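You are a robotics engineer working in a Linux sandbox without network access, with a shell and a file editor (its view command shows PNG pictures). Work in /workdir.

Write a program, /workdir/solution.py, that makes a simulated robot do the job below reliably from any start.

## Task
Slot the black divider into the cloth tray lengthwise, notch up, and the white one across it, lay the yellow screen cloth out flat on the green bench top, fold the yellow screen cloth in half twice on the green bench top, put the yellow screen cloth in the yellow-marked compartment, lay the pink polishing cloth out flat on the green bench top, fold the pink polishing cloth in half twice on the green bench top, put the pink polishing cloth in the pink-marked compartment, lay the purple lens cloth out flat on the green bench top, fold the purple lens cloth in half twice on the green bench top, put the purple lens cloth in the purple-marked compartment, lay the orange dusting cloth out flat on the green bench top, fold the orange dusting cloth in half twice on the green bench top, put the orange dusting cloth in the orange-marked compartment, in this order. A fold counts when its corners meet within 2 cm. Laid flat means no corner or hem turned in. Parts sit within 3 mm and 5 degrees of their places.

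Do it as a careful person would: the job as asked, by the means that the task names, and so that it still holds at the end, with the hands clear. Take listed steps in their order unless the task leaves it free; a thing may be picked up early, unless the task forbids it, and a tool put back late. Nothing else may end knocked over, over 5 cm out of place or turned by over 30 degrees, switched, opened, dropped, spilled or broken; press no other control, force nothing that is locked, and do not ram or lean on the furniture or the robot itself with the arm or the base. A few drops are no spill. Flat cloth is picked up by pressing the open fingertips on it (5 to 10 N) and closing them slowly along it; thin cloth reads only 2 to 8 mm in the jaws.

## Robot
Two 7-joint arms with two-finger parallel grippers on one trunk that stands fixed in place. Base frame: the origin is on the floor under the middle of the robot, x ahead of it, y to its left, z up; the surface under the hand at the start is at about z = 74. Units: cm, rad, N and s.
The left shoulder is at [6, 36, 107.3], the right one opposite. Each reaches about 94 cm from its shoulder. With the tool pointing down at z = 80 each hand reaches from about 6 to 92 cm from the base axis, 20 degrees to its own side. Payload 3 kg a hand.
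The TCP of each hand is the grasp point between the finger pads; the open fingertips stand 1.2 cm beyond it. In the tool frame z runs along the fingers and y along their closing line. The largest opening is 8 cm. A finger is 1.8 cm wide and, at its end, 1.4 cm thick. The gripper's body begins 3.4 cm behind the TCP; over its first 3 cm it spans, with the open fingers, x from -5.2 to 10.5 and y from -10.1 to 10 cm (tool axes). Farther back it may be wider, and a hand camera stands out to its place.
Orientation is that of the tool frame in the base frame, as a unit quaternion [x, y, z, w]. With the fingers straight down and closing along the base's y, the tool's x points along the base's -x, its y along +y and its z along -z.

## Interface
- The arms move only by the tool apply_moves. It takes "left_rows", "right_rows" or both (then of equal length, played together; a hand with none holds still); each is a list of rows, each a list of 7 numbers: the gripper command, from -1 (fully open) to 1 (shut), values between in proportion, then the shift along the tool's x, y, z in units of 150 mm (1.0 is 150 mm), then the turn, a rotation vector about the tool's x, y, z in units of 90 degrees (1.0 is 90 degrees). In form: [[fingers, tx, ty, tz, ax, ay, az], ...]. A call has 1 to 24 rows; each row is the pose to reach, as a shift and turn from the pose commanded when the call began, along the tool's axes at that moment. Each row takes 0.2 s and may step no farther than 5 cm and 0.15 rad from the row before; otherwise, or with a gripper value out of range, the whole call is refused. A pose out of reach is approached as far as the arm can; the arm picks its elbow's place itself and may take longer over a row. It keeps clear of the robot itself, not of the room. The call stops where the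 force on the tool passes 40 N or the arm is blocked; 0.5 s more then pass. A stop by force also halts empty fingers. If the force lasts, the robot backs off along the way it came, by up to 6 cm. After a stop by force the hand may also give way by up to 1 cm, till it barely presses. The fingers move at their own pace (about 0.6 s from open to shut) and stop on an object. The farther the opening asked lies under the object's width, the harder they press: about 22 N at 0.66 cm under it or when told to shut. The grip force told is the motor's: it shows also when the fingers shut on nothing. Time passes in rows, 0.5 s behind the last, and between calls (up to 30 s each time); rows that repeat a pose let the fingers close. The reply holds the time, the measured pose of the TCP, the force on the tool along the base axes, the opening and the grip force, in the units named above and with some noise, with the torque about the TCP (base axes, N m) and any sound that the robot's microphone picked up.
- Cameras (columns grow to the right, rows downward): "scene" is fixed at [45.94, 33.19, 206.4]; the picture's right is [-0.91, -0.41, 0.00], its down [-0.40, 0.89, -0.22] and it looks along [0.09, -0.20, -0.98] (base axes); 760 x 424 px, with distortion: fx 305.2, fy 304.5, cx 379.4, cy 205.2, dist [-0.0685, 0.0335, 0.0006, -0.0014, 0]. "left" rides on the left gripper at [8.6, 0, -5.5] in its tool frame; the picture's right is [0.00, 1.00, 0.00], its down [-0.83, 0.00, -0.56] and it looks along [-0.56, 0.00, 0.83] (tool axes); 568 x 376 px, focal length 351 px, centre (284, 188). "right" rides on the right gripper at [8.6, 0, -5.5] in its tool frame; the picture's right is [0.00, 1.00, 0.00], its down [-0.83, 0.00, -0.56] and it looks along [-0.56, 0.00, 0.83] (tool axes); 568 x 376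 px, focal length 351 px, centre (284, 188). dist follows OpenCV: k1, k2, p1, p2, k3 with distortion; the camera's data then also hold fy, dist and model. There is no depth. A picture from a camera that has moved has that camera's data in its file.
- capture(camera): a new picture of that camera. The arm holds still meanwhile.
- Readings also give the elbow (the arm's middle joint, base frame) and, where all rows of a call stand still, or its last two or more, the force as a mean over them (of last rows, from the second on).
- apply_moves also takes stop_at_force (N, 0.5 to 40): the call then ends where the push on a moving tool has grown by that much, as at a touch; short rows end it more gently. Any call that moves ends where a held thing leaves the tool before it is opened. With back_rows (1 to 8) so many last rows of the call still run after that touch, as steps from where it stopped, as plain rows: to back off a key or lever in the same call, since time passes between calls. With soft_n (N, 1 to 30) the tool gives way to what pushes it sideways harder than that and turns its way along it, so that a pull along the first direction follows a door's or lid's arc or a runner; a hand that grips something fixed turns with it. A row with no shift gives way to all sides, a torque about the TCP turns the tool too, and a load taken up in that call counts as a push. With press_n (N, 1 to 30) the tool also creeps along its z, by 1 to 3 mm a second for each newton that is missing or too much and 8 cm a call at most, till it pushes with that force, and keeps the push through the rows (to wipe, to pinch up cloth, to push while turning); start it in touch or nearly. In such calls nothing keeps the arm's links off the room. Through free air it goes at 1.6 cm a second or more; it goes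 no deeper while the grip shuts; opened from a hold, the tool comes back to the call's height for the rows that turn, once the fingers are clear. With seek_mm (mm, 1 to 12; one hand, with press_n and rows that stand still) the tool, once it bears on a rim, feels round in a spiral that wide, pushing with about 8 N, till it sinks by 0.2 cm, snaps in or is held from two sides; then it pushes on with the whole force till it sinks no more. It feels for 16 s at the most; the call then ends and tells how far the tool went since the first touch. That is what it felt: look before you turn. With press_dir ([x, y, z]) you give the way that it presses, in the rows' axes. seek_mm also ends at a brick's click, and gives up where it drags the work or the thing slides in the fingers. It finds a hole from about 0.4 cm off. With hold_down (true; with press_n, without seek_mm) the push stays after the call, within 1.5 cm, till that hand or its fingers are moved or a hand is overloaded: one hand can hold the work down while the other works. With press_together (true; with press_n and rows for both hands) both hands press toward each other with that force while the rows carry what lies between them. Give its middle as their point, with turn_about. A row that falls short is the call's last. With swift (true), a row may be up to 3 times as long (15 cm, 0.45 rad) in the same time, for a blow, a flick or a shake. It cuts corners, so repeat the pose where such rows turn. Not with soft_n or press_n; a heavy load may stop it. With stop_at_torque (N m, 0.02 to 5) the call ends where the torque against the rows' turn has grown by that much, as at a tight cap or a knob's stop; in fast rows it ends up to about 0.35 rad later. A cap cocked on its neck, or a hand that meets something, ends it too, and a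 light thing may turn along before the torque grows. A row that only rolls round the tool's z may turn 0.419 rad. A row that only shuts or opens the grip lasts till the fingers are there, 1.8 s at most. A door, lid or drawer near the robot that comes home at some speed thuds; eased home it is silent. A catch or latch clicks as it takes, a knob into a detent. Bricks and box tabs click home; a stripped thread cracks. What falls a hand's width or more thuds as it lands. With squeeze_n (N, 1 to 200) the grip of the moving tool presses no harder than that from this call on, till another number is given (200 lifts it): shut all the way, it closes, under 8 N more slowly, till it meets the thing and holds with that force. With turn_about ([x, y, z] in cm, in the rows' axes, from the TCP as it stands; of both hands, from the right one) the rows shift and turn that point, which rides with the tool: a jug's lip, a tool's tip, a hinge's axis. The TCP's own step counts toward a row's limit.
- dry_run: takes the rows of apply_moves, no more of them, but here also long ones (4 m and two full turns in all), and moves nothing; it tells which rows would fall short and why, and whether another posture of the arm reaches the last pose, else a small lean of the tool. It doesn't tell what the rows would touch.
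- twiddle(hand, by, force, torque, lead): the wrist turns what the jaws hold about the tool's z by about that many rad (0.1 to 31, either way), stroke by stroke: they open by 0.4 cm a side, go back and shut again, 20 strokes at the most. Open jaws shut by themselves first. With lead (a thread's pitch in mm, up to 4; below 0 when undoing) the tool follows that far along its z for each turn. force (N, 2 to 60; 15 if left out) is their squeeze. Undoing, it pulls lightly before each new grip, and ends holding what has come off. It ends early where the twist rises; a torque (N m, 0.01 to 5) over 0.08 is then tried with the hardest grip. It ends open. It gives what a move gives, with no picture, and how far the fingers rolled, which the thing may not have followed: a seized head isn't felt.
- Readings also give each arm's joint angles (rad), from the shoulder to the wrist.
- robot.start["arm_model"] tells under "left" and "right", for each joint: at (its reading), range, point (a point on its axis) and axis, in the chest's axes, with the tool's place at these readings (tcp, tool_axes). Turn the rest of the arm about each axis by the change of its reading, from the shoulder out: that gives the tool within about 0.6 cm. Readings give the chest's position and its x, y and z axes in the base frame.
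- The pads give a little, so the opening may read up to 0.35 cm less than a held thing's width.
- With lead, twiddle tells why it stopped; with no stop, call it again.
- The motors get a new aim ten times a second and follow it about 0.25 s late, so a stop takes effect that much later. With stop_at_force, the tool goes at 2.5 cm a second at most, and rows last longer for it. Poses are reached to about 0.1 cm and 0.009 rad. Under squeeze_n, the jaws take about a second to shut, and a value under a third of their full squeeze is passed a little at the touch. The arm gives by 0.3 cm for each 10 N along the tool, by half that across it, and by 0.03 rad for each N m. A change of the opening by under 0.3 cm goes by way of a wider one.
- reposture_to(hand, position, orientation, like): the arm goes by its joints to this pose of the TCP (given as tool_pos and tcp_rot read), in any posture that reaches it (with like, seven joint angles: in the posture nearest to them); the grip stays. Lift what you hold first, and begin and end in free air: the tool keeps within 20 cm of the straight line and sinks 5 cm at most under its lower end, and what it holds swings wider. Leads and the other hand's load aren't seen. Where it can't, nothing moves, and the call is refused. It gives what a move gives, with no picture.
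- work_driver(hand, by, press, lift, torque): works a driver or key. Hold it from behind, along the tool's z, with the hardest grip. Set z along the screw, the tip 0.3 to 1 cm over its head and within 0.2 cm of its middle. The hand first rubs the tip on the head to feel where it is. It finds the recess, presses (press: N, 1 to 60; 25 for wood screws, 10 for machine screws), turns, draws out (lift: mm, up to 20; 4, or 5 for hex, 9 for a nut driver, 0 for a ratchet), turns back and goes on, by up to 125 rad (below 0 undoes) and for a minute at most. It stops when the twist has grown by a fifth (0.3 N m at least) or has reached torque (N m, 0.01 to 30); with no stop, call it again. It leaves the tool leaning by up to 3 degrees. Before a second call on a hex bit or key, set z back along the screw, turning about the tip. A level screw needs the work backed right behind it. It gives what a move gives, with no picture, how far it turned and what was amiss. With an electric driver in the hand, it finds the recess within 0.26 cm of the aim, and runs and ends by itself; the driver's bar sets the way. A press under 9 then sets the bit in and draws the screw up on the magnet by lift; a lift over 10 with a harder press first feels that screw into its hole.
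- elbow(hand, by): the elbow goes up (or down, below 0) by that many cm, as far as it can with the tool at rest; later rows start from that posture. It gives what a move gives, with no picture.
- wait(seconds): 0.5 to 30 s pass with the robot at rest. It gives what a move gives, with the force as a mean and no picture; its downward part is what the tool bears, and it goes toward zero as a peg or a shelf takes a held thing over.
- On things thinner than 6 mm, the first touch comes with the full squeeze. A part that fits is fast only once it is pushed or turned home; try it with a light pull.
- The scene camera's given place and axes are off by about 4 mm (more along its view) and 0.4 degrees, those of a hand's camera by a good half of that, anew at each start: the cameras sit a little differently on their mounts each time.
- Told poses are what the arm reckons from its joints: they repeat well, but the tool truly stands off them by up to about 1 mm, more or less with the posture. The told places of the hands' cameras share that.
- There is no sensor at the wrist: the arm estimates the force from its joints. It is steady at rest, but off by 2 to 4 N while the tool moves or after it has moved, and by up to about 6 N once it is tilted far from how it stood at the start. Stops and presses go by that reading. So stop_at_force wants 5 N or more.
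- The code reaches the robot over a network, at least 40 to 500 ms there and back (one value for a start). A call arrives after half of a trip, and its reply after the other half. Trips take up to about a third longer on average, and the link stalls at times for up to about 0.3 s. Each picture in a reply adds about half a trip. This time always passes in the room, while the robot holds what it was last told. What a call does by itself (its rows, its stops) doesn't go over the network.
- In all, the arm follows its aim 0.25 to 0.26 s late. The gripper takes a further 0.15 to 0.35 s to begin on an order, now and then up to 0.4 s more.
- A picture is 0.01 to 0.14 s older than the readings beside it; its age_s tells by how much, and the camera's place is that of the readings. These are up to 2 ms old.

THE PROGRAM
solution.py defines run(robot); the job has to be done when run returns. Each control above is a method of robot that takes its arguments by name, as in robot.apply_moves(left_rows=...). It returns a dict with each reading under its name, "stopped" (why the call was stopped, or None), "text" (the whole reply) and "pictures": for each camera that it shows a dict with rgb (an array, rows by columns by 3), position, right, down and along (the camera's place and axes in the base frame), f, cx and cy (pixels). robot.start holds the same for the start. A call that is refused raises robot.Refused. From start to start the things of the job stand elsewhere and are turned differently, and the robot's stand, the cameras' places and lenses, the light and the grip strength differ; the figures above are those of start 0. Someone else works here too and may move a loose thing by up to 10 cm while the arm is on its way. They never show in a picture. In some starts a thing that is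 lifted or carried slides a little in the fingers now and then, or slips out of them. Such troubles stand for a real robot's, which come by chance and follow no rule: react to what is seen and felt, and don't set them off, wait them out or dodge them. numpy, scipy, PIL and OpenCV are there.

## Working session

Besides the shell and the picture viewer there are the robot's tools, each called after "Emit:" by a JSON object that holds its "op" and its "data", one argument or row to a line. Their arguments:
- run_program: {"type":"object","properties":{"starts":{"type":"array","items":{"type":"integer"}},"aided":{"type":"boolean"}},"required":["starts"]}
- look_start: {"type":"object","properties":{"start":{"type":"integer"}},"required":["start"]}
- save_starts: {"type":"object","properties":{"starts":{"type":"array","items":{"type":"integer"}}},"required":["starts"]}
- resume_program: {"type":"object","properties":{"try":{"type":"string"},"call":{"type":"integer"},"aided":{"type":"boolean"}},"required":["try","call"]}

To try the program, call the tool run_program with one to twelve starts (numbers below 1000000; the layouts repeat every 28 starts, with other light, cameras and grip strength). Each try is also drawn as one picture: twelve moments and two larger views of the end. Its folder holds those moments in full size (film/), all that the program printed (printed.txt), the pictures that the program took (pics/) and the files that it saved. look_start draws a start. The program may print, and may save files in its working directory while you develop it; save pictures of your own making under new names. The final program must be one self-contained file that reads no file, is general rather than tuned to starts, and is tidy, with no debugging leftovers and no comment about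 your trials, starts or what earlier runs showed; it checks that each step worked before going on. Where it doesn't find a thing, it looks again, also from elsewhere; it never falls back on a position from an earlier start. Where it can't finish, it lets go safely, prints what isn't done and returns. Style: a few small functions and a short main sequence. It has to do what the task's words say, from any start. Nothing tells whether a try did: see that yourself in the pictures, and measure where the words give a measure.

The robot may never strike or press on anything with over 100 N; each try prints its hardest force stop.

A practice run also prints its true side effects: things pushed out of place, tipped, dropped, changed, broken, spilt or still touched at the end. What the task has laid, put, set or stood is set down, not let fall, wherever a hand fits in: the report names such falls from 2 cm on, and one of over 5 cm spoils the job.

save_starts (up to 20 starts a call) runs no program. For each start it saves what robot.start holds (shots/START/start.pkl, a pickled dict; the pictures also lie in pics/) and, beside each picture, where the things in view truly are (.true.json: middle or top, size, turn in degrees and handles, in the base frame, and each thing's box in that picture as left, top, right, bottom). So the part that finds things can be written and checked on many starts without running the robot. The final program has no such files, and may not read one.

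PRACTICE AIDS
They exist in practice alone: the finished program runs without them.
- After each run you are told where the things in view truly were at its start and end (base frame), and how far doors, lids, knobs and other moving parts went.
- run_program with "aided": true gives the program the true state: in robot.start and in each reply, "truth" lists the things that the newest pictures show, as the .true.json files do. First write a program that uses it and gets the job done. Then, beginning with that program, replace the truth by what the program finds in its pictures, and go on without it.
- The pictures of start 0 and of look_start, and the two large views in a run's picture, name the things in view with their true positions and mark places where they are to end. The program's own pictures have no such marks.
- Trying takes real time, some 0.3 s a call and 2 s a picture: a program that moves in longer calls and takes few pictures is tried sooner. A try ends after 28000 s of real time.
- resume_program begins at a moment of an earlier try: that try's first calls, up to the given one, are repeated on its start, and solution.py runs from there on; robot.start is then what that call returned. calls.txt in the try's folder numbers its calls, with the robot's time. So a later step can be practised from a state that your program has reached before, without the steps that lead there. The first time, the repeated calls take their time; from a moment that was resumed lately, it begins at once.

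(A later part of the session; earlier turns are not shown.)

```bash
cd /workdir && wc -l src/* && cat src/1_core.py
```

```text
  221 src/1_core.py
  171 src/2_vision.py
  212 src/3_tray.py
  664 src/4_cloth.py
   48 src/5_main.py
   82 src/9_dbg.py
 1398 total
"""Slot two dividers into a tray, then lay out, fold and stow four cloths.

Lengths are in cm and angles in degrees, in the robot's base frame.
"""
import re
from contextlib import suppress

import cv2
import numpy as np
from scipy.ndimage import distance_transform_edt, map_coordinates
from scipy.optimize import least_squares
from scipy.spatial.transform import Rotation

SIDE = {"left": 1, "right": -1}
OTHER = {"left": "right", "right": "left"}
SHOULDER = {"left": np.array([6.0, 36.0]), "right": np.array([6.0, -36.0])}
CAMERA_PLACE = np.array([8.6, 0.0, -5.5])
CAMERA_AXIS = np.array([-0.56, 0.0, 0.83])
BENCH_Z = 74.0
TOUCH_Z = BENCH_Z + 1.2
TRAY_FLOOR_Z = BENCH_Z + 0.4
TRAY_RIM_Z = BENCH_Z + 4.0
COLOURS = ("yellow", "pink", "purple", "orange")


class Mishap(Exception):
    """A step did not go as planned."""


# ---------------------------------------------------------------- geometry

def norm(v):
    return np.linalg.norm(v, axis=-1)


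def unit(v):
    return v / np.maximum(norm(v), 1e-9)[..., None]


def heading(v):
    return np.degrees(np.arctan2(v[1], v[0]))


def towards(angle):
    return np.array([np.cos(np.radians(angle)), np.sin(np.radians(angle))])


def wrap(angle, span=360):
    return (angle + span / 2) % span - span / 2


def turned(points, angle):
    """Points (2D or 3D) turned about the vertical."""
    size = np.shape(points)[-1]
    return points @ Rotation.from_euler("z", -angle, degrees=True).as_matrix()[:size, :size]


# ------------------------------------------------------------------ motion

def tool_axes(yaw, pitch=0.0, roll=0.0):
    """Fingers down, camera facing along yaw; pitch swings the fingers forward."""
    return Rotation.from_euler("ZYX", [yaw, -pitch, roll], degrees=True).as_matrix() * [-1, 1, -1]


def tool_angles(axes):
    return Rotation.from_matrix(axes * [-1, 1, -1]).as_euler("ZYX", degrees=True) * [1, -1, 1]


def pose(xy=(None, None), z=None, yaw=None, pitch=None, roll=None, gap=None):
    """A waypoint of a hand; whatever is left out stays as it is."""
    return np.array([xy[0], xy[1], z, yaw, pitch, roll, gap], float)


def view_pose(target, distance, yaw, pitch):
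    """The waypoint at which a hand's camera looks at a 3D point."""
    place = target - tool_axes(yaw, pitch) @ (CAMERA_PLACE + distance * CAMERA_AXIS)
    return pose(place, place[2], yaw, pitch, 0)


def bearing(hand, xy):
    return heading(xy - SHOULDER[hand])


def reach(hand, xy):
    return norm(xy - SHOULDER[hand])


def easy_yaw(hand, xy, yaw, span=360):
    """The yaw, give or take whole spans, nearest the middle of the wrist's range."""
    middle = bearing(hand, xy[:2]) - 45 * SIDE[hand]
    return middle + wrap(yaw - middle, span)


class Rig:
    """The robot, moved by waypoints in the base frame."""

    def __init__(self, robot):
        self.robot = robot
        self.state = robot.start
        self.aim = {hand: self.measured(hand) for hand in SIDE}
        self.mount = {hand: np.zeros(6) for hand in SIDE}
        self.rest = {"left": pose((58, 26), 106, -60, 0, 0, 8), "right": pose((44, -60), 106, 60, 0, 0, 8)}

    def place(self, hand):
        return np.array(self.state[hand + "_tool_pos"], float)

    def axes(self, hand):
        return Rotation.from_quat(self.state[hand + "_tcp_rot"]).as_matrix()

    def width(self, hand):
        return self.state[hand + "_width"]

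    def holds(self, hand):
        return self.aim[hand][6] < 0.1 and self.width(hand) > 0.11

    def measured(self, hand):
        place = self.place(hand)
        yaw, pitch, roll = tool_angles(self.axes(hand))
        return pose(place, place[2], easy_yaw(hand, place, yaw), pitch, roll, self.width(hand))

    def look(self, hand):
        return remounted(self.robot.capture(camera=hand)["pictures"][hand], self.mount[hand])

    def raise_elbows(self):
        """Bring back an elbow that has drifted to the side; the hands must be in free air.

        The left elbow is kept leaning inward, away from the wall beside it.
        """
        for hand, lean, play in (("left", 0.17, 0.24), ("right", 0, 0.3)):
            joints, place = self.state[hand + "_joint angles"], self.measured(hand)
            if abs(joints[2] - lean) > play and place[4] < 35:
                swing, twist = SIDE[hand] * np.radians([-bearing(hand, place[:2]), place[3] - bearing(hand, place[:2])])
                upright = [swing - lean, joints[1], lean, joints[3], 0, joints[5], twist]
                before = self.state["t"]  #dbg
                with suppress(self.robot.Refused):
                    self.state = self.robot.reposture_to(hand=hand, position=place[:3].tolist(), like=[*map(float, upright)],
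                                                         orientation=list(self.state[hand + "_tcp_rot"]))
                log("   elbow", before, self.state["t"] - before, hand, joints[:3], self.state[hand + "_joint angles"][:3], norm(self.place(hand) - place[:3]), self.state["stopped"])  #dbg

    def move(self, ways, pace=4.7, hold=0, smooth=False, **options):
        """Take each hand through its waypoints, in step with the other.

        Returns whether a touch that was asked for ended the move. A knock is a Mishap;
        after a stop without force, the move goes on.
        """
        legs = max(len(way) for way in ways.values())
        paths = np.array([[self.aim[hand]] + way + [pose()] * (legs - len(way)) for hand, way in ways.items()])
        for leg in range(legs):
            paths[:, leg + 1] = np.where(np.isnan(paths[:, leg + 1]), paths[:, leg], paths[:, leg + 1])
        for attempt in range(5):
            paths[:, 0, :6] = [self.measured(hand)[:6] for hand in ways]
            stopped, leg = self.follow(dict(zip(ways, paths)), row_moments(paths, pace, hold, smooth), options)
            if not stopped:
                return False
            if "force" in stopped:
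                break
            paths = paths[:, min(leg + (attempt > 1 and "reach" in stopped), paths.shape[1] - 2):]
        if "reach" in stopped or "force" in stopped and "stop_at_force" in options:
            return "force" in stopped
        raise Mishap(stopped)

    def follow(self, paths, moments, options):
        """Play the rows of some paths; returns why and on which leg they were stopped, if so."""
        for first in range(0, len(moments), 24):
            part = moments[first:first + 24]
            tracks = {hand: np.array([np.interp(part, range(len(path)), column) for column in path.T]).T
                      for hand, path in paths.items()}
            rows = {hand + "_rows": [self.row(hand, point) for point in track] for hand, track in tracks.items()}
            try:
                self.state = self.robot.apply_moves(**rows, **options)
            except self.robot.Refused as refusal:
                self.stay(*paths)
                raise Mishap(f"a move was refused: {refusal}") from None
            trace(self, tracks, options)  #dbg
            stopped, short = self.state["stopped"], re.search("out of reach.*", self.state["text"])
            if short and len(paths) == 2 and not stopped:  # such a row ends a call of both hands
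                stopped = short[0]
            found = re.search(r"rows? (\d+)", stopped or "")
            last = min(int(found[1]), len(part)) - 1 if found else -1
            self.aim.update({hand: track[last] for hand, track in tracks.items()})
            if stopped:
                self.stay(*paths)
                return stopped, int(np.ceil(part[last])) - 1
            if first + 24 < len(moments) and any(norm(self.place(hand) - self.aim[hand][:3]) > 0.25 for hand in paths):
                return "a hand falls short", int(part[-1])
        return None, None

    def feel_down(self, hand):
        """Lower a hand slowly till it touches; returns its height."""
        self.move({hand: [pose(z=TOUCH_Z - 0.4)]}, pace=0.08, stop_at_force=5)
        return self.place(hand)[2]

    def feel_in(self, hand):
        """Press what the shut hand holds on a rim and feel round till it sinks."""
        self.state = self.robot.apply_moves(**{hand + "_rows": [[1, 0, 0, 0, 0, 0, 0]] * 2}, press_n=10, seek_mm=4)
        log("   seek", self.state["t"], self.place(hand), self.state["stopped"], [l for l in self.state["text"].split("\n") if "seek" in l or "felt" in l or "sank" in l])  #dbg
        self.stay(hand)

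    def stay(self, *hands):
        for hand in hands:
            self.aim[hand][:6] = self.measured(hand)[:6]

    def row(self, hand, point):
        axes = self.axes(hand)
        shift = (point[:3] - self.place(hand)) @ axes / 15
        turn = Rotation.from_matrix(axes.T @ tool_axes(*point[3:6])).as_rotvec(degrees=True) / 90
        return [float(value) for value in (np.clip(1 - point[6] / 4, -1, 1), *shift, *turn)]


def row_moments(paths, pace, hold, smooth):
    """Where along the paths' legs the rows fall, so that no row steps too far."""
    step = np.abs(np.diff(paths, axis=1))
    turn = np.hypot(step[..., 3] + step[..., 5], step[..., 4])
    rows = np.maximum(np.maximum(norm(step[..., :3]) / pace, turn / 8).max(axis=0), 1)
    marks = np.append(0, np.cumsum(rows if smooth else np.ceil(rows)))
    share = np.linspace(0, 1, int(np.ceil(marks[-1] * (1.5 if smooth else 1))) + 1)[1:]
    if smooth:
        share = share ** 2 * (3 - 2 * share)
    return np.interp(np.append(share, [1] * hold) * marks[-1], marks, range(len(marks)))
```

```bash
cd /workdir && sed -n 1,420p src/4_cloth.py
```

```text
# ----------------------------------------------------------- handling cloth

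CLOTH_SIDE = 25.0
FOLDED_SIDE = 12.8
CLOTH_THICKNESS = 0.15
FINGER_THICKNESS = 1.4
SOFT_GRIP = 0.03
LEFTWARD = np.array([0.0, 1.0])
STRIP_ANGLE = -18


def facing(hand):
    """The yaw at which a hand faces the other one."""
    return -90 * SIDE[hand]


def pair(left, right, lean=3, gap=None, splay=0):
    """Waypoints at which two hands touch the bench; they face each other, but for a splay to the rear."""
    yaw = wrap(heading(right - left) + 135) - 135
    return {"left": pose(left, TOUCH_Z, yaw - splay, lean, 0, gap),
            "right": pose(right, TOUCH_Z, yaw + 180 + splay, lean, 0, gap)}


def abreast(middle, span, ahead=0, **stance):
    """Waypoints of two hands side by side, with their line square to a direction."""
    return pair(middle + span / 2 * towards(ahead + 90), middle - span / 2 * towards(ahead + 90), **stance)


def carry(rig, spots, onward, steps, **options):
    """Move hands in steps from their spots, each step as run, rise and, if need be, opening and outward roll."""
    def waypoint(hand, run, rise, gap=None, roll=0):
        return pose(spots[hand][:2] + run * onward, spots[hand][2] + rise, *spots[hand][3:5],
                    spots[hand][5] - SIDE[hand] * roll, gap)

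    rig.move({hand: [waypoint(hand, *step) for step in steps] for hand in spots}, **options)


def pinch(rig, spots, height=0.6, press=0.17):
    """Feel down from a height till the open fingertips touch, press a little deeper and close them slowly.

    If a hand is rolled, its higher finger stays on the cloth while the other one scrapes along the bench.
    """
    def closing(spot, gap):
        roll = np.clip(np.radians(spot[5]) * (spot[6] + FINGER_THICKNESS) / (gap + FINGER_THICKNESS), -0.12, 0.12)
        slide = np.sign(roll) * (spot[6] - gap) / 2 - 1.2 * roll
        return pose(spot[:2] + slide * towards(spot[3] + 90), spot[2] + height - abs(roll) * gap / 2, *spot[3:5], np.degrees(roll), gap)

    above = {hand: closing(spot, spot[6]) for hand, spot in spots.items()}
    rig.move({hand: [spot + [*(-back * towards(spot[3])), rise, 0, 0, 0, 0] for back, rise in ((4, 12), (0, 4), (0, 1), (0, 0))]
              for hand, spot in above.items()})
    sunk = {hand: spot[2] - rig.feel_down(hand) + press for hand, spot in above.items()}
    touch = [float(rig.place(h)[2]) for h in spots]  #dbg
    for ease in (0, 0.07, 0.14, 0.22):
        opening = max(rig.width(hand) for hand in spots)
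        gaps = np.linspace(opening, SOFT_GRIP, int(opening / 0.37) + 2)
        with suppress(Mishap):
            rig.move({hand: [np.append(closing(spot, late)[:6] - [0, 0, sunk[hand] - ease, 0, 0, 0], gap)
                             for late, gap in zip([opening, *gaps], [*gaps, SOFT_GRIP])] for hand, spot in spots.items()}, hold=3)
            break
    log("   pinch", rig.state["t"], ease, touch, [(rig.state[h + "_force"][2], rig.width(h)) for h in spots])  #dbg


def pinch_up(rig, spots, **options):
    """Pinch at some spots, again with any hand that stays empty."""
    for press in (0.17, 0.17, 0.23):
        empty = {hand: spot for hand, spot in spots.items() if not rig.holds(hand)}
        if empty:
            pinch(rig, empty, press=press, **options)


def corner_spot(hand, tip, inward, layers, bite, lean=0):
    """The waypoint with one finger on a corner of some layers and the other on the bench beyond its tip."""
    yaw = facing(hand) + wrap(heading(inward) + 90 - facing(hand), 180)
    roll = np.degrees(layers * CLOTH_THICKNESS / (bite + 1 + FINGER_THICKNESS)) * towards(yaw + 90) @ inward
    return pose(tip + (bite - 1) / 2 * inward, TOUCH_Z + layers * CLOTH_THICKNESS, yaw, lean, roll, bite + 1)


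def scooping(hand, edge, inward, run, z, roll, gap):
    """The waypoint that has the tip of a hand's outer pad some way in from a cloth's edge, at height z."""
    yaw = wrap(heading(inward) + 90 + 58 * SIDE[hand], 180) - 58 * SIDE[hand]
    offset, lift = turned([gap / 2, TOUCH_Z - BENCH_Z], roll)
    return pose(edge + (run + offset) * inward, z + lift, yaw, 0, roll * towards(yaw + 90) @ inward, gap)


def scoop(rig, edges, inward, steps):
    """Pin a cloth with one finger, turn up its edge like a page with the other and close them on it.

    Each step gives the outer pad's run and its rise over the height first felt, the roll and the opening.
    """
    def way(hand, *steps):
        return [scooping(hand, edges[hand], inward, run, floor[hand] + rise, *rest) for run, rise, *rest in steps]

    floor, (start, _, *stance) = dict.fromkeys(edges, BENCH_Z), steps[0]
    rig.move({hand: way(hand, *((start, rise, *stance) for rise in (8, 3, 1.2, 0.7))) for hand in edges})
    for hand in edges:
        floor[hand] += rig.feel_down(hand) - way(hand, (0, 0.05, *stance))[0][2]
    rig.move({hand: way(hand, *steps) for hand in edges}, pace=0.18, hold=2)
    log("   scoop", rig.state["t"], {h: (round(float(floor[h]), 2), rig.width(h)) for h in edges})  #dbg


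def take_corners(rig, tips, inward, layers=1):
    """Scoop up corners of a far hem, each with the hand of its side; tells whether all are held."""
    roll, drag = TUNE("roll", 1.75) * layers, TUNE("drag", 1.1) * (layers - 1)  # the drag brings the hems of two layers level
    steps = [(-1.1, -0.1, roll, 3.6), (-0.3, -0.1, roll, 2.8)]
    steps += [(drag + run, *rest) for run, *rest in (
        (-0.3, -0.1, roll, 2.8), (0.4, -0.1, 1.25 * roll, 2.1), (0.85, 0.2 + layers * CLOTH_THICKNESS, -8, 1.7),
        (1.3, 0.8, -2, 1.7), (2.3, 0.8, 0, 1.2), (3.5, 1.2, 0, SOFT_GRIP))]
    for deeper in (0, 0.6):
        hems = {hand: tip + TUNE("inset", 0.9) * turned(inward, 90 * SIDE[hand]) + deeper * inward
                for hand, tip in tips.items() if not rig.holds(hand)}
        if hems:
            scoop(rig, hems, inward, steps)
    grips(rig, tips)  #dbg
    return all(rig.holds(hand) for hand in tips)


def iron(rig, edges, dwell=1):
    """Pin a cloth with one finger and wipe it flat with the other, out to an edge.

    Each hand is given a point of the edge and the direction inward from there.
    """
    def way(hand, *steps):
        return [scooping(hand, *edges[hand], run, floor[hand] + rise, -np.degrees(slant / (gap + FINGER_THICKNESS)), gap)
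                for run, rise, slant, gap in steps]

    floor = dict.fromkeys(edges, BENCH_Z)
    rig.move({hand: way(hand, (0, 12, 0, 0.3), (5, 5, 0, 0.3), (5, 1.6, 0, 0.3), (5, 1, 0, 0.3)) for hand in edges})
    for hand in edges:
        floor[hand] += rig.feel_down(hand) - TOUCH_Z - 0.08
    with suppress(Mishap):
        rig.move({hand: way(hand, (5, 0, 0, 0.3), (4.3, 0.1, 0.1, 1), (1.3, 0.1, 0.1, 3.8), (1.1, 0, 0, 3.8)) for hand in edges},
                 pace=0.2, hold=dwell)
    log("   iron", rig.state["t"], {h: (round(float(floor[h]), 2), rig.state[h + "_force"]) for h in edges}, rig.state["stopped"])  #dbg
    rig.move({hand: way(hand, (1.1, 1, 0, 3.8), (1.1, 4, 0, 3.8), (-3, 12, 0, 3.8)) for hand in edges})


def pat(rig, hand, xy, yaw):
    """Press the shut fingertips on a cloth; returns the height at which they touch."""
    rig.move({hand: [pose(xy, TOUCH_Z + 5, yaw, 0, 0, 0.2), pose(z=TOUCH_Z + 1.4)]}, pace=3, hold=1)
    touch = rig.feel_down(hand)
    rig.move({hand: [pose(z=TOUCH_Z + 1.4), pose(z=TOUCH_Z + 5)]})
    return touch


def check_grip(rig, *hands):
    grips(rig, hands)  #dbg
    if not all(rig.holds(hand) for hand in hands):
        raise Mishap("the cloth is not in the fingers")


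def depth_in(outline, xy):
    """How far a point lies inside an outline; negative outside."""
    return cv2.pointPolygonTest(outline, (float(xy[0]), float(xy[1])), True)


def find_cloth(rig, site, colour):
    """Outline of a cloth, wherever on the bench it lies."""
    for hand, near in (("left", (11, 66)), ("left", (19, 60)), ("left", (0, 40)), ("right", (0, 5)), ("right", (25, 15))):
        if hand == "left":
            rig.move({hand: [view_pose(np.append(site.tray + near, BENCH_Z), 54, -10, -25)], "right": [rig.rest["right"]]})
            rig.raise_elbows()
        if colour in site.note_cloths(rig.look(hand) if hand == "left" else look_at(rig, hand, site.tray + near)):
            return site.cloths[colour]
    raise Mishap(f"the {colour} cloth was not found")


def pick_up(rig, site, colour):
    """Lift a cloth, however it lies, by a spot clear of other things; returns the hand that holds it."""
    outline, others = site.cloths[colour], [site.cloths[other] for other in site.cloths if other != colour]

    def drawback(hand, xy):
        crowding = sum(max(0, 6 + depth_in(other, xy)) for other in others) + 3 * max(0, 7 - site.room_at(xy))
        strain = max(0, abs(reach(hand, xy) - 54) - 22) + 2 * (hand == "right")
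        return norm(xy - site.work) + 5 * (2 * max(0, 3.5 - depth_in(outline, xy)) + crowding + strain)

    grid = middle_of(outline) + np.mgrid[-14:14:0.7, -14:14:0.7].reshape(2, -1).T
    hand, spot = min(((hand, xy) for xy in grid if depth_in(outline, xy) > 0 for hand in SIDE),
                     key=lambda choice: drawback(*choice))
    pinch_up(rig, {hand: pose(spot, TOUCH_Z, 0, 0, 0, 5.5)}, height=1.6)
    rig.move({hand: [pose(z=BENCH_Z + 10), pose(spot + 4 * unit(site.work - spot), BENCH_Z + 33)]}, pace=3.5)
    check_grip(rig, hand)
    return hand


def put_down(rig, hand, place):
    """Lower a hanging cloth into a heap on the bench."""
    rig.move({hand: [pose(place), pose(z=BENCH_Z + 5)]}, pace=4)
    rig.move({hand: [pose(gap=8), pose(), pose(), pose(z=BENCH_Z + 14), pose(place - [8, 0], BENCH_Z + 28)]})


# ------------------------------------------------- opening a cloth in the air

HANG_AXIS = np.array([50.0, 0.0])
HANG_Z = BENCH_Z + 51
VIEW_DISTANCE = 34
VIEW_TURNS = (-68, -23, 22, 67)


def approach_yaw(hand):
    return -102 * SIDE[hand]


def hanging_mask(picture, colour):
    """The hanging cloth, without things of its colour on the bench behind it."""
    mask = tint_mask(picture, colour, against_grey=True)
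    pixels = np.argwhere(mask)
    mask[tuple(pixels[unit(rays(picture, pixels[:, ::-1]))[:, 2] < -0.11].T)] = 0
    blobs = sorted(contours(mask), key=cv2.contourArea)
    if not blobs or cv2.contourArea(blobs[-1]) < 1500:
        raise Mishap("no cloth hangs from the hand")
    return cv2.drawContours(np.zeros_like(mask), blobs[-1:], 0, 1, -1)


def beside(picture, mask, points):
    """How far points show outside a mask: once with height counting much, once hardly."""
    pixels = project(picture, points).T[::-1]
    return np.array([map_coordinates(distance_transform_edt(mask == 0, sampling=(weight, 1)), pixels, order=0, cval=999)
                     for weight in (4, 0.15)]) * VIEW_DISTANCE / picture["f"]


def hanging_shape(rig, holder, colour):
    """Turn the cloth before the other hand's camera and carve its lower part out of space.

    Returns points measured from the grip, and the margin that the cloth's sway added to them.
    """
    viewer, grip = OTHER[holder], np.append(HANG_AXIS, HANG_Z)

    def misses(points, turn, level):
        view = view_pose(grip + [0, 0, level + 8], VIEW_DISTANCE, approach_yaw(viewer), 70)
        rig.move({holder: [pose(HANG_AXIS, HANG_Z, facing(holder) + turn, 0, 0)], viewer: [view]}, smooth=True, hold=1)
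        picture = rig.look(viewer)
        keep_view(rig, holder, picture, turn)  #dbg
        return beside(picture, hanging_mask(picture, colour), grip + turned(points, turn))

    plane = turned(np.mgrid[0:1, -15:15:0.3, -37:-3:0.3].reshape(3, -1).T, approach_yaw(viewer) - VIEW_TURNS[0])
    low = np.min(plane[:, 2] + 3 * misses(plane, VIEW_TURNS[0], -31)[0])
    space = np.mgrid[-13:13:0.3, -13:13:0.3, low - 7:low + 11:0.3].reshape(3, -1).T
    strict, loose = np.sort([misses(space, turn, low) for turn in VIEW_TURNS], axis=0).swapaxes(0, 1)
    miss = np.maximum(strict[-2], loose[-1])  # a tip seen edge-on may be missing from one view
    margin = miss[np.argmin(space[:, 2] + 3 * miss)] + 0.3
    if margin > 3:
        raise Mishap("the hanging cloth cannot be made out")
    return space[miss < margin], margin


def corner_hold(shape):
    """The lowest corner of a hanging shape and the side from which it is easiest to reach."""
    tip = shape[shape[:, 2].argmin()]
    tip = shape[(norm(shape - tip) < 1.8) & (shape[:, 2] < tip[2] + 1.3)].mean(axis=0)
    spot = np.append(tip[:2], shape[:, 2].min() + 1.4)
    around = (shape - spot)[shape[:, 2] < spot[2] + 6, :2]
    return spot, {side: np.max(around @ towards(side)) for side in range(0, 360, 10)}


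def hem_holds(shape, margin):
    """The two places where the hems rise from the lowest corner, each with the side it faces."""
    level = shape[:, 2].min() + 5
    cut = shape[np.abs(shape[:, 2] - level) < 0.2, :2]
    across = np.linalg.svd(cut - cut.mean(axis=0), full_matrices=False)[2][0]
    holds = []
    for out in (across, -across):
        extent = cut @ out
        end = cut[extent > extent.max() - 2].mean(axis=0)
        holds.append((np.append(end + (extent.max() - margin - 1.2 - end @ out) * out, level), heading(out)))
    return holds


def turn_for(holder, side):
    """How far the holder must turn to show a side of the cloth to the other hand."""
    return wrap(approach_yaw(OTHER[holder]) + 180 - side)


def take_hanging(rig, holder, spot, side):
    """Close the free hand, held level, on a spot of the hanging cloth."""
    taker, turn = OTHER[holder], turn_for(holder, side)
    xy, z = HANG_AXIS + turned(spot[:2], turn), HANG_Z + spot[2]
    yaw = approach_yaw(taker)
    back = pose(xy - 10 * towards(yaw), z - 1, yaw, 85, 0, 6)
    rig.move({holder: [pose(yaw=facing(holder) + turn)], taker: [back]}, smooth=True, hold=6)
    aim_error(rig, taker, np.append(xy, z), turn)  #dbg
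    for deeper in (0, 2):
        rig.move({taker: [pose(xy - 4 * towards(yaw), gap=6), pose(xy + deeper * towards(yaw), z + deeper / 2),
                          pose(), pose(gap=3), pose(gap=0)]}, pace=2, hold=3)
        grips(rig, [taker])  #dbg
        if rig.holds(taker):
            return True
    rig.move({taker: [pose(gap=8), back]})
    return False


def level_hands(rig, holder, span, z, pitch):
    """Swing the two grips side by side."""
    taker = OTHER[holder]
    start = {hand: rig.measured(hand) for hand in SIDE}
    middle, apart = (rig.place(holder) + rig.place(taker)) / 2, rig.place(holder) - rig.place(taker)
    ways = {holder: [], taker: []}
    for share in (0.25, 0.5, 0.75, 1):
        half = unit(unit(apart) * (1 - share) + [0, SIDE[holder] * share, 0]) * (norm(apart) * (1 - share) + span * share) / 2
        for hand, sign in ((holder, 1), (taker, -1)):
            place = middle * (1 - share) + np.append(HANG_AXIS, z) * share + sign * half
            yaw = np.interp(share, [0, 0.6], [start[hand][3], facing(hand)])
            ways[hand].append(pose(place, place[2], yaw, start[hand][4] * (1 - share) + pitch * share, 0))
    rig.move(ways, pace=4.2)


def hand_over(rig, holder):
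    taker = OTHER[holder]
    level_hands(rig, holder, min(norm(rig.place(holder) - rig.place(taker)) - 0.5, 13), HANG_Z - 9, 45)
    check_grip(rig, taker)
    away = HANG_AXIS + [0, 24 * SIDE[holder]]
    rig.move({holder: [pose(gap=8), pose(), pose(), pose(away), pose(z=HANG_Z - 20, yaw=approach_yaw(holder), pitch=60)],
              taker: [pose(), pose(), pose(), pose(z=HANG_Z - 4), pose(HANG_AXIS, HANG_Z, facing(taker) - 30, 0)]})


def swing_round(rig, spots, onward, run, rise):
    """Bring the hands to a step from their spots, keeping the cloth between them stretched."""
    start = {hand: rig.measured(hand) for hand in SIDE}
    spans = [norm(both["left"][:2] - both["right"][:2]) for both in (start, spots)]
    ways = {hand: [] for hand in SIDE}
    for share in np.linspace(0, 1, 5)[1:]:
        now = {hand: start[hand] + share * (spot + [*(run * onward), rise, 0, 0, 0, 0] - start[hand])
               for hand, spot in spots.items()}
        middle = (now["left"][:2] + now["right"][:2]) / 2
        for hand, spot in now.items():
            ways[hand].append(pose(middle + np.interp(share, [0, 1], spans) / 2 * unit(spot[:2] - middle), *spot[2:6]))
    rig.move(ways, smooth=True, hold=3)
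    check_grip(rig, *SIDE)


def lay_down(rig, place, span, ahead):
    """Draw a cloth that hangs between the hands backward onto the bench, and let go of it at a place."""
    spots, onward = abreast(place, span, ahead), -towards(ahead)
    run = place[0] - 63
    swing_round(rig, spots, onward, run, 28)
    corners(rig, "hanging"); log("   F", rig.state["left_force"], rig.state["right_force"])  #dbg
    carry(rig, spots, onward, [(run, 24.5), (run + 4, 21), (-4, 2.8), (0, 0.6)], pace=2.5)
    carry(rig, spots, onward, [(gap / 2 - 0.5, 0.6, gap) for gap in (1, 2, 3, 4, 4, 4)] + [(2, 2, 4, 4), (2, 6, 4, 10)], pace=1.2)


def open_in_air(rig, site, colour):
    """Regrip till the cloth hangs by a corner, take a far hem too and lay it down with one fold left in it."""
    if pick_up(rig, site, colour) == "right":
        put_down(rig, "right", site.work + 6 * LEFTWARD)
        return
    rig.move({"left": [pose(), pose(HANG_AXIS, HANG_Z, facing("left") - 40)],
              "right": [pose((55, -42), 104, 100, 0), pose((55, -30), 104, approach_yaw("right"), 55)]})
    holder = "left"
    for _ in range(7):
        rig.raise_elbows()
        shape, margin = hanging_shape(rig, holder, colour)
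        log("  hang", holder, "t", rig.state["t"], "low", shape[:, 2].min().round(1), "margin", margin)  #dbg
        if shape[:, 2].min() > -1.15 * CLOTH_SIDE:
            spot, bulk = corner_hold(shape)
            side = min(bulk, key=lambda side: max(bulk[side], 2.5) + (turn_for(holder, side) / 75) ** 2)
            if take_hanging(rig, holder, spot, side):
                hand_over(rig, holder)
                holder = OTHER[holder]
        elif take_hanging(rig, holder, *min(hem_holds(shape, margin), key=lambda hold: abs(turn_for(holder, hold[1])))):
            span = norm(rig.place("left") - rig.place("right")) + 0.5
            level_hands(rig, holder, span, HANG_Z - 17, 15)
            return lay_down(rig, site.work + [-4.5, 2], span, 18 * SIDE[holder])
    raise Mishap("the cloth would not open")


# --------------------------------------------------- flattening and folding

def survey(rig, site, colour, place):
    """Outline of the cloth in the work area, seen from above a place."""
    rig.move({"left": [pose(z=BENCH_Z + 14, gap=8), view_pose(np.append(place, BENCH_Z), 45, -90, -28)],
              "right": [pose(rig.place("right")[:2] - 8 * LEFTWARD, BENCH_Z + 14, gap=8),
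                        pose(site.work - [5, 34], BENCH_Z + 22, 45, 0, 0)]})
    rig.raise_elbows()
    picture = rig.look("left")
    outline, bench = site.note_cloths(picture).get(colour), see_spread(picture, "green")
    site.edge = np.percentile(bench[np.abs(bench[:, 1] - place[1]) < 20, 0], 0.3)
    log("   edge", site.edge)  #dbg
    keep_survey(rig, picture, outline, site.work)  #dbg
    if outline is None:
        raise Mishap(f"the {colour} cloth is not in the work area")
    return outline


def misshape(outline, width, length):
    """How far, at worst, an outline is from a full rectangle of a size."""
    box = see_rectangle(outline)
    sides = norm(box - np.roll(box, -1, axis=0))
    blunt = max(-depth_in(outline, corner) for corner in box)
    ragged = max(abs(depth_in(np.float32(box), xy)) for xy in outline)
    log("  shape", sides, "blunt %.2f ragged %.2f" % (blunt, ragged))  #dbg
    return max(blunt, ragged, *0.6 * np.abs(np.sort(sides) - [width, width, length, length]))


def far_hem(site, outline):
    """Left and right corner of a straight, square hem on the far side of an outline, or None."""
    found = []
    tips = see_corners(outline)
    for right, ahead, back in tips:
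        for left, on, behind in tips:
            along = heading(left - right)
            bends = np.array([heading(ahead), heading(-behind), heading(back) - 90, heading(on) - 90]) - along
            awkward = max(0, abs(wrap(along - 95)) - 40) + 20 * max(0, reach("left", left) - 78, reach("right", right) - 78)
            awkward += 40 * (min(site.room_at(left + 2.4 * towards(along - 135)), site.room_at(right + 2.4 * towards(along - 45))) < 3.3)
            found.append((abs(norm(left - right) - CLOTH_SIDE + 0.5) + np.abs(wrap(bends)).sum() / 12 + awkward / 4, left, right))
    flaw, left, right = min(found, key=lambda hem: hem[0], default=(np.inf,) * 3)
    log("  hem flaw", np.round(flaw, 1), left, right)  #dbg
    return (left, right) if flaw < 11 else None


def lay_by_hem(rig, site, left, right):
    """Lift a cloth by both corners of its far hem, pull that hem taut and draw the cloth out flat."""
    middle, ahead = (left + right) / 2, heading(right - left) + 90
    inward = -towards(ahead)
    if not take_corners(rig, {"left": left, "right": right}, inward):
        spots = abreast(middle, norm(right - left) - 2, ahead)
        return carry(rig, spots, inward, [(3, 2), (1, 0.8), (0, 0.8, 3), (0, 0.8), (0, 0.8), (0, 5)], pace=1.2)
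    span = norm(rig.place("left") - rig.place("right"))
    carry(rig, abreast(middle, span, ahead), inward, [(7, 7), (9, CLOTH_SIDE + 3)], pace=3)
    carry(rig, abreast(middle, CLOTH_SIDE + 1, ahead), inward, [(9, CLOTH_SIDE + 3)], pace=0.1, stop_at_force=5)
    log("   taut", span, norm(rig.place("left") - rig.place("right")), rig.state["left_force"], rig.state["right_force"], (rig.state["stopped"] or "")[:60])  #dbg
    lay_down(rig, site.work - [CLOTH_SIDE / 2, 0], norm(rig.place("left") - rig.place("right")) - TUNE("ease", 0.9), 0)
```

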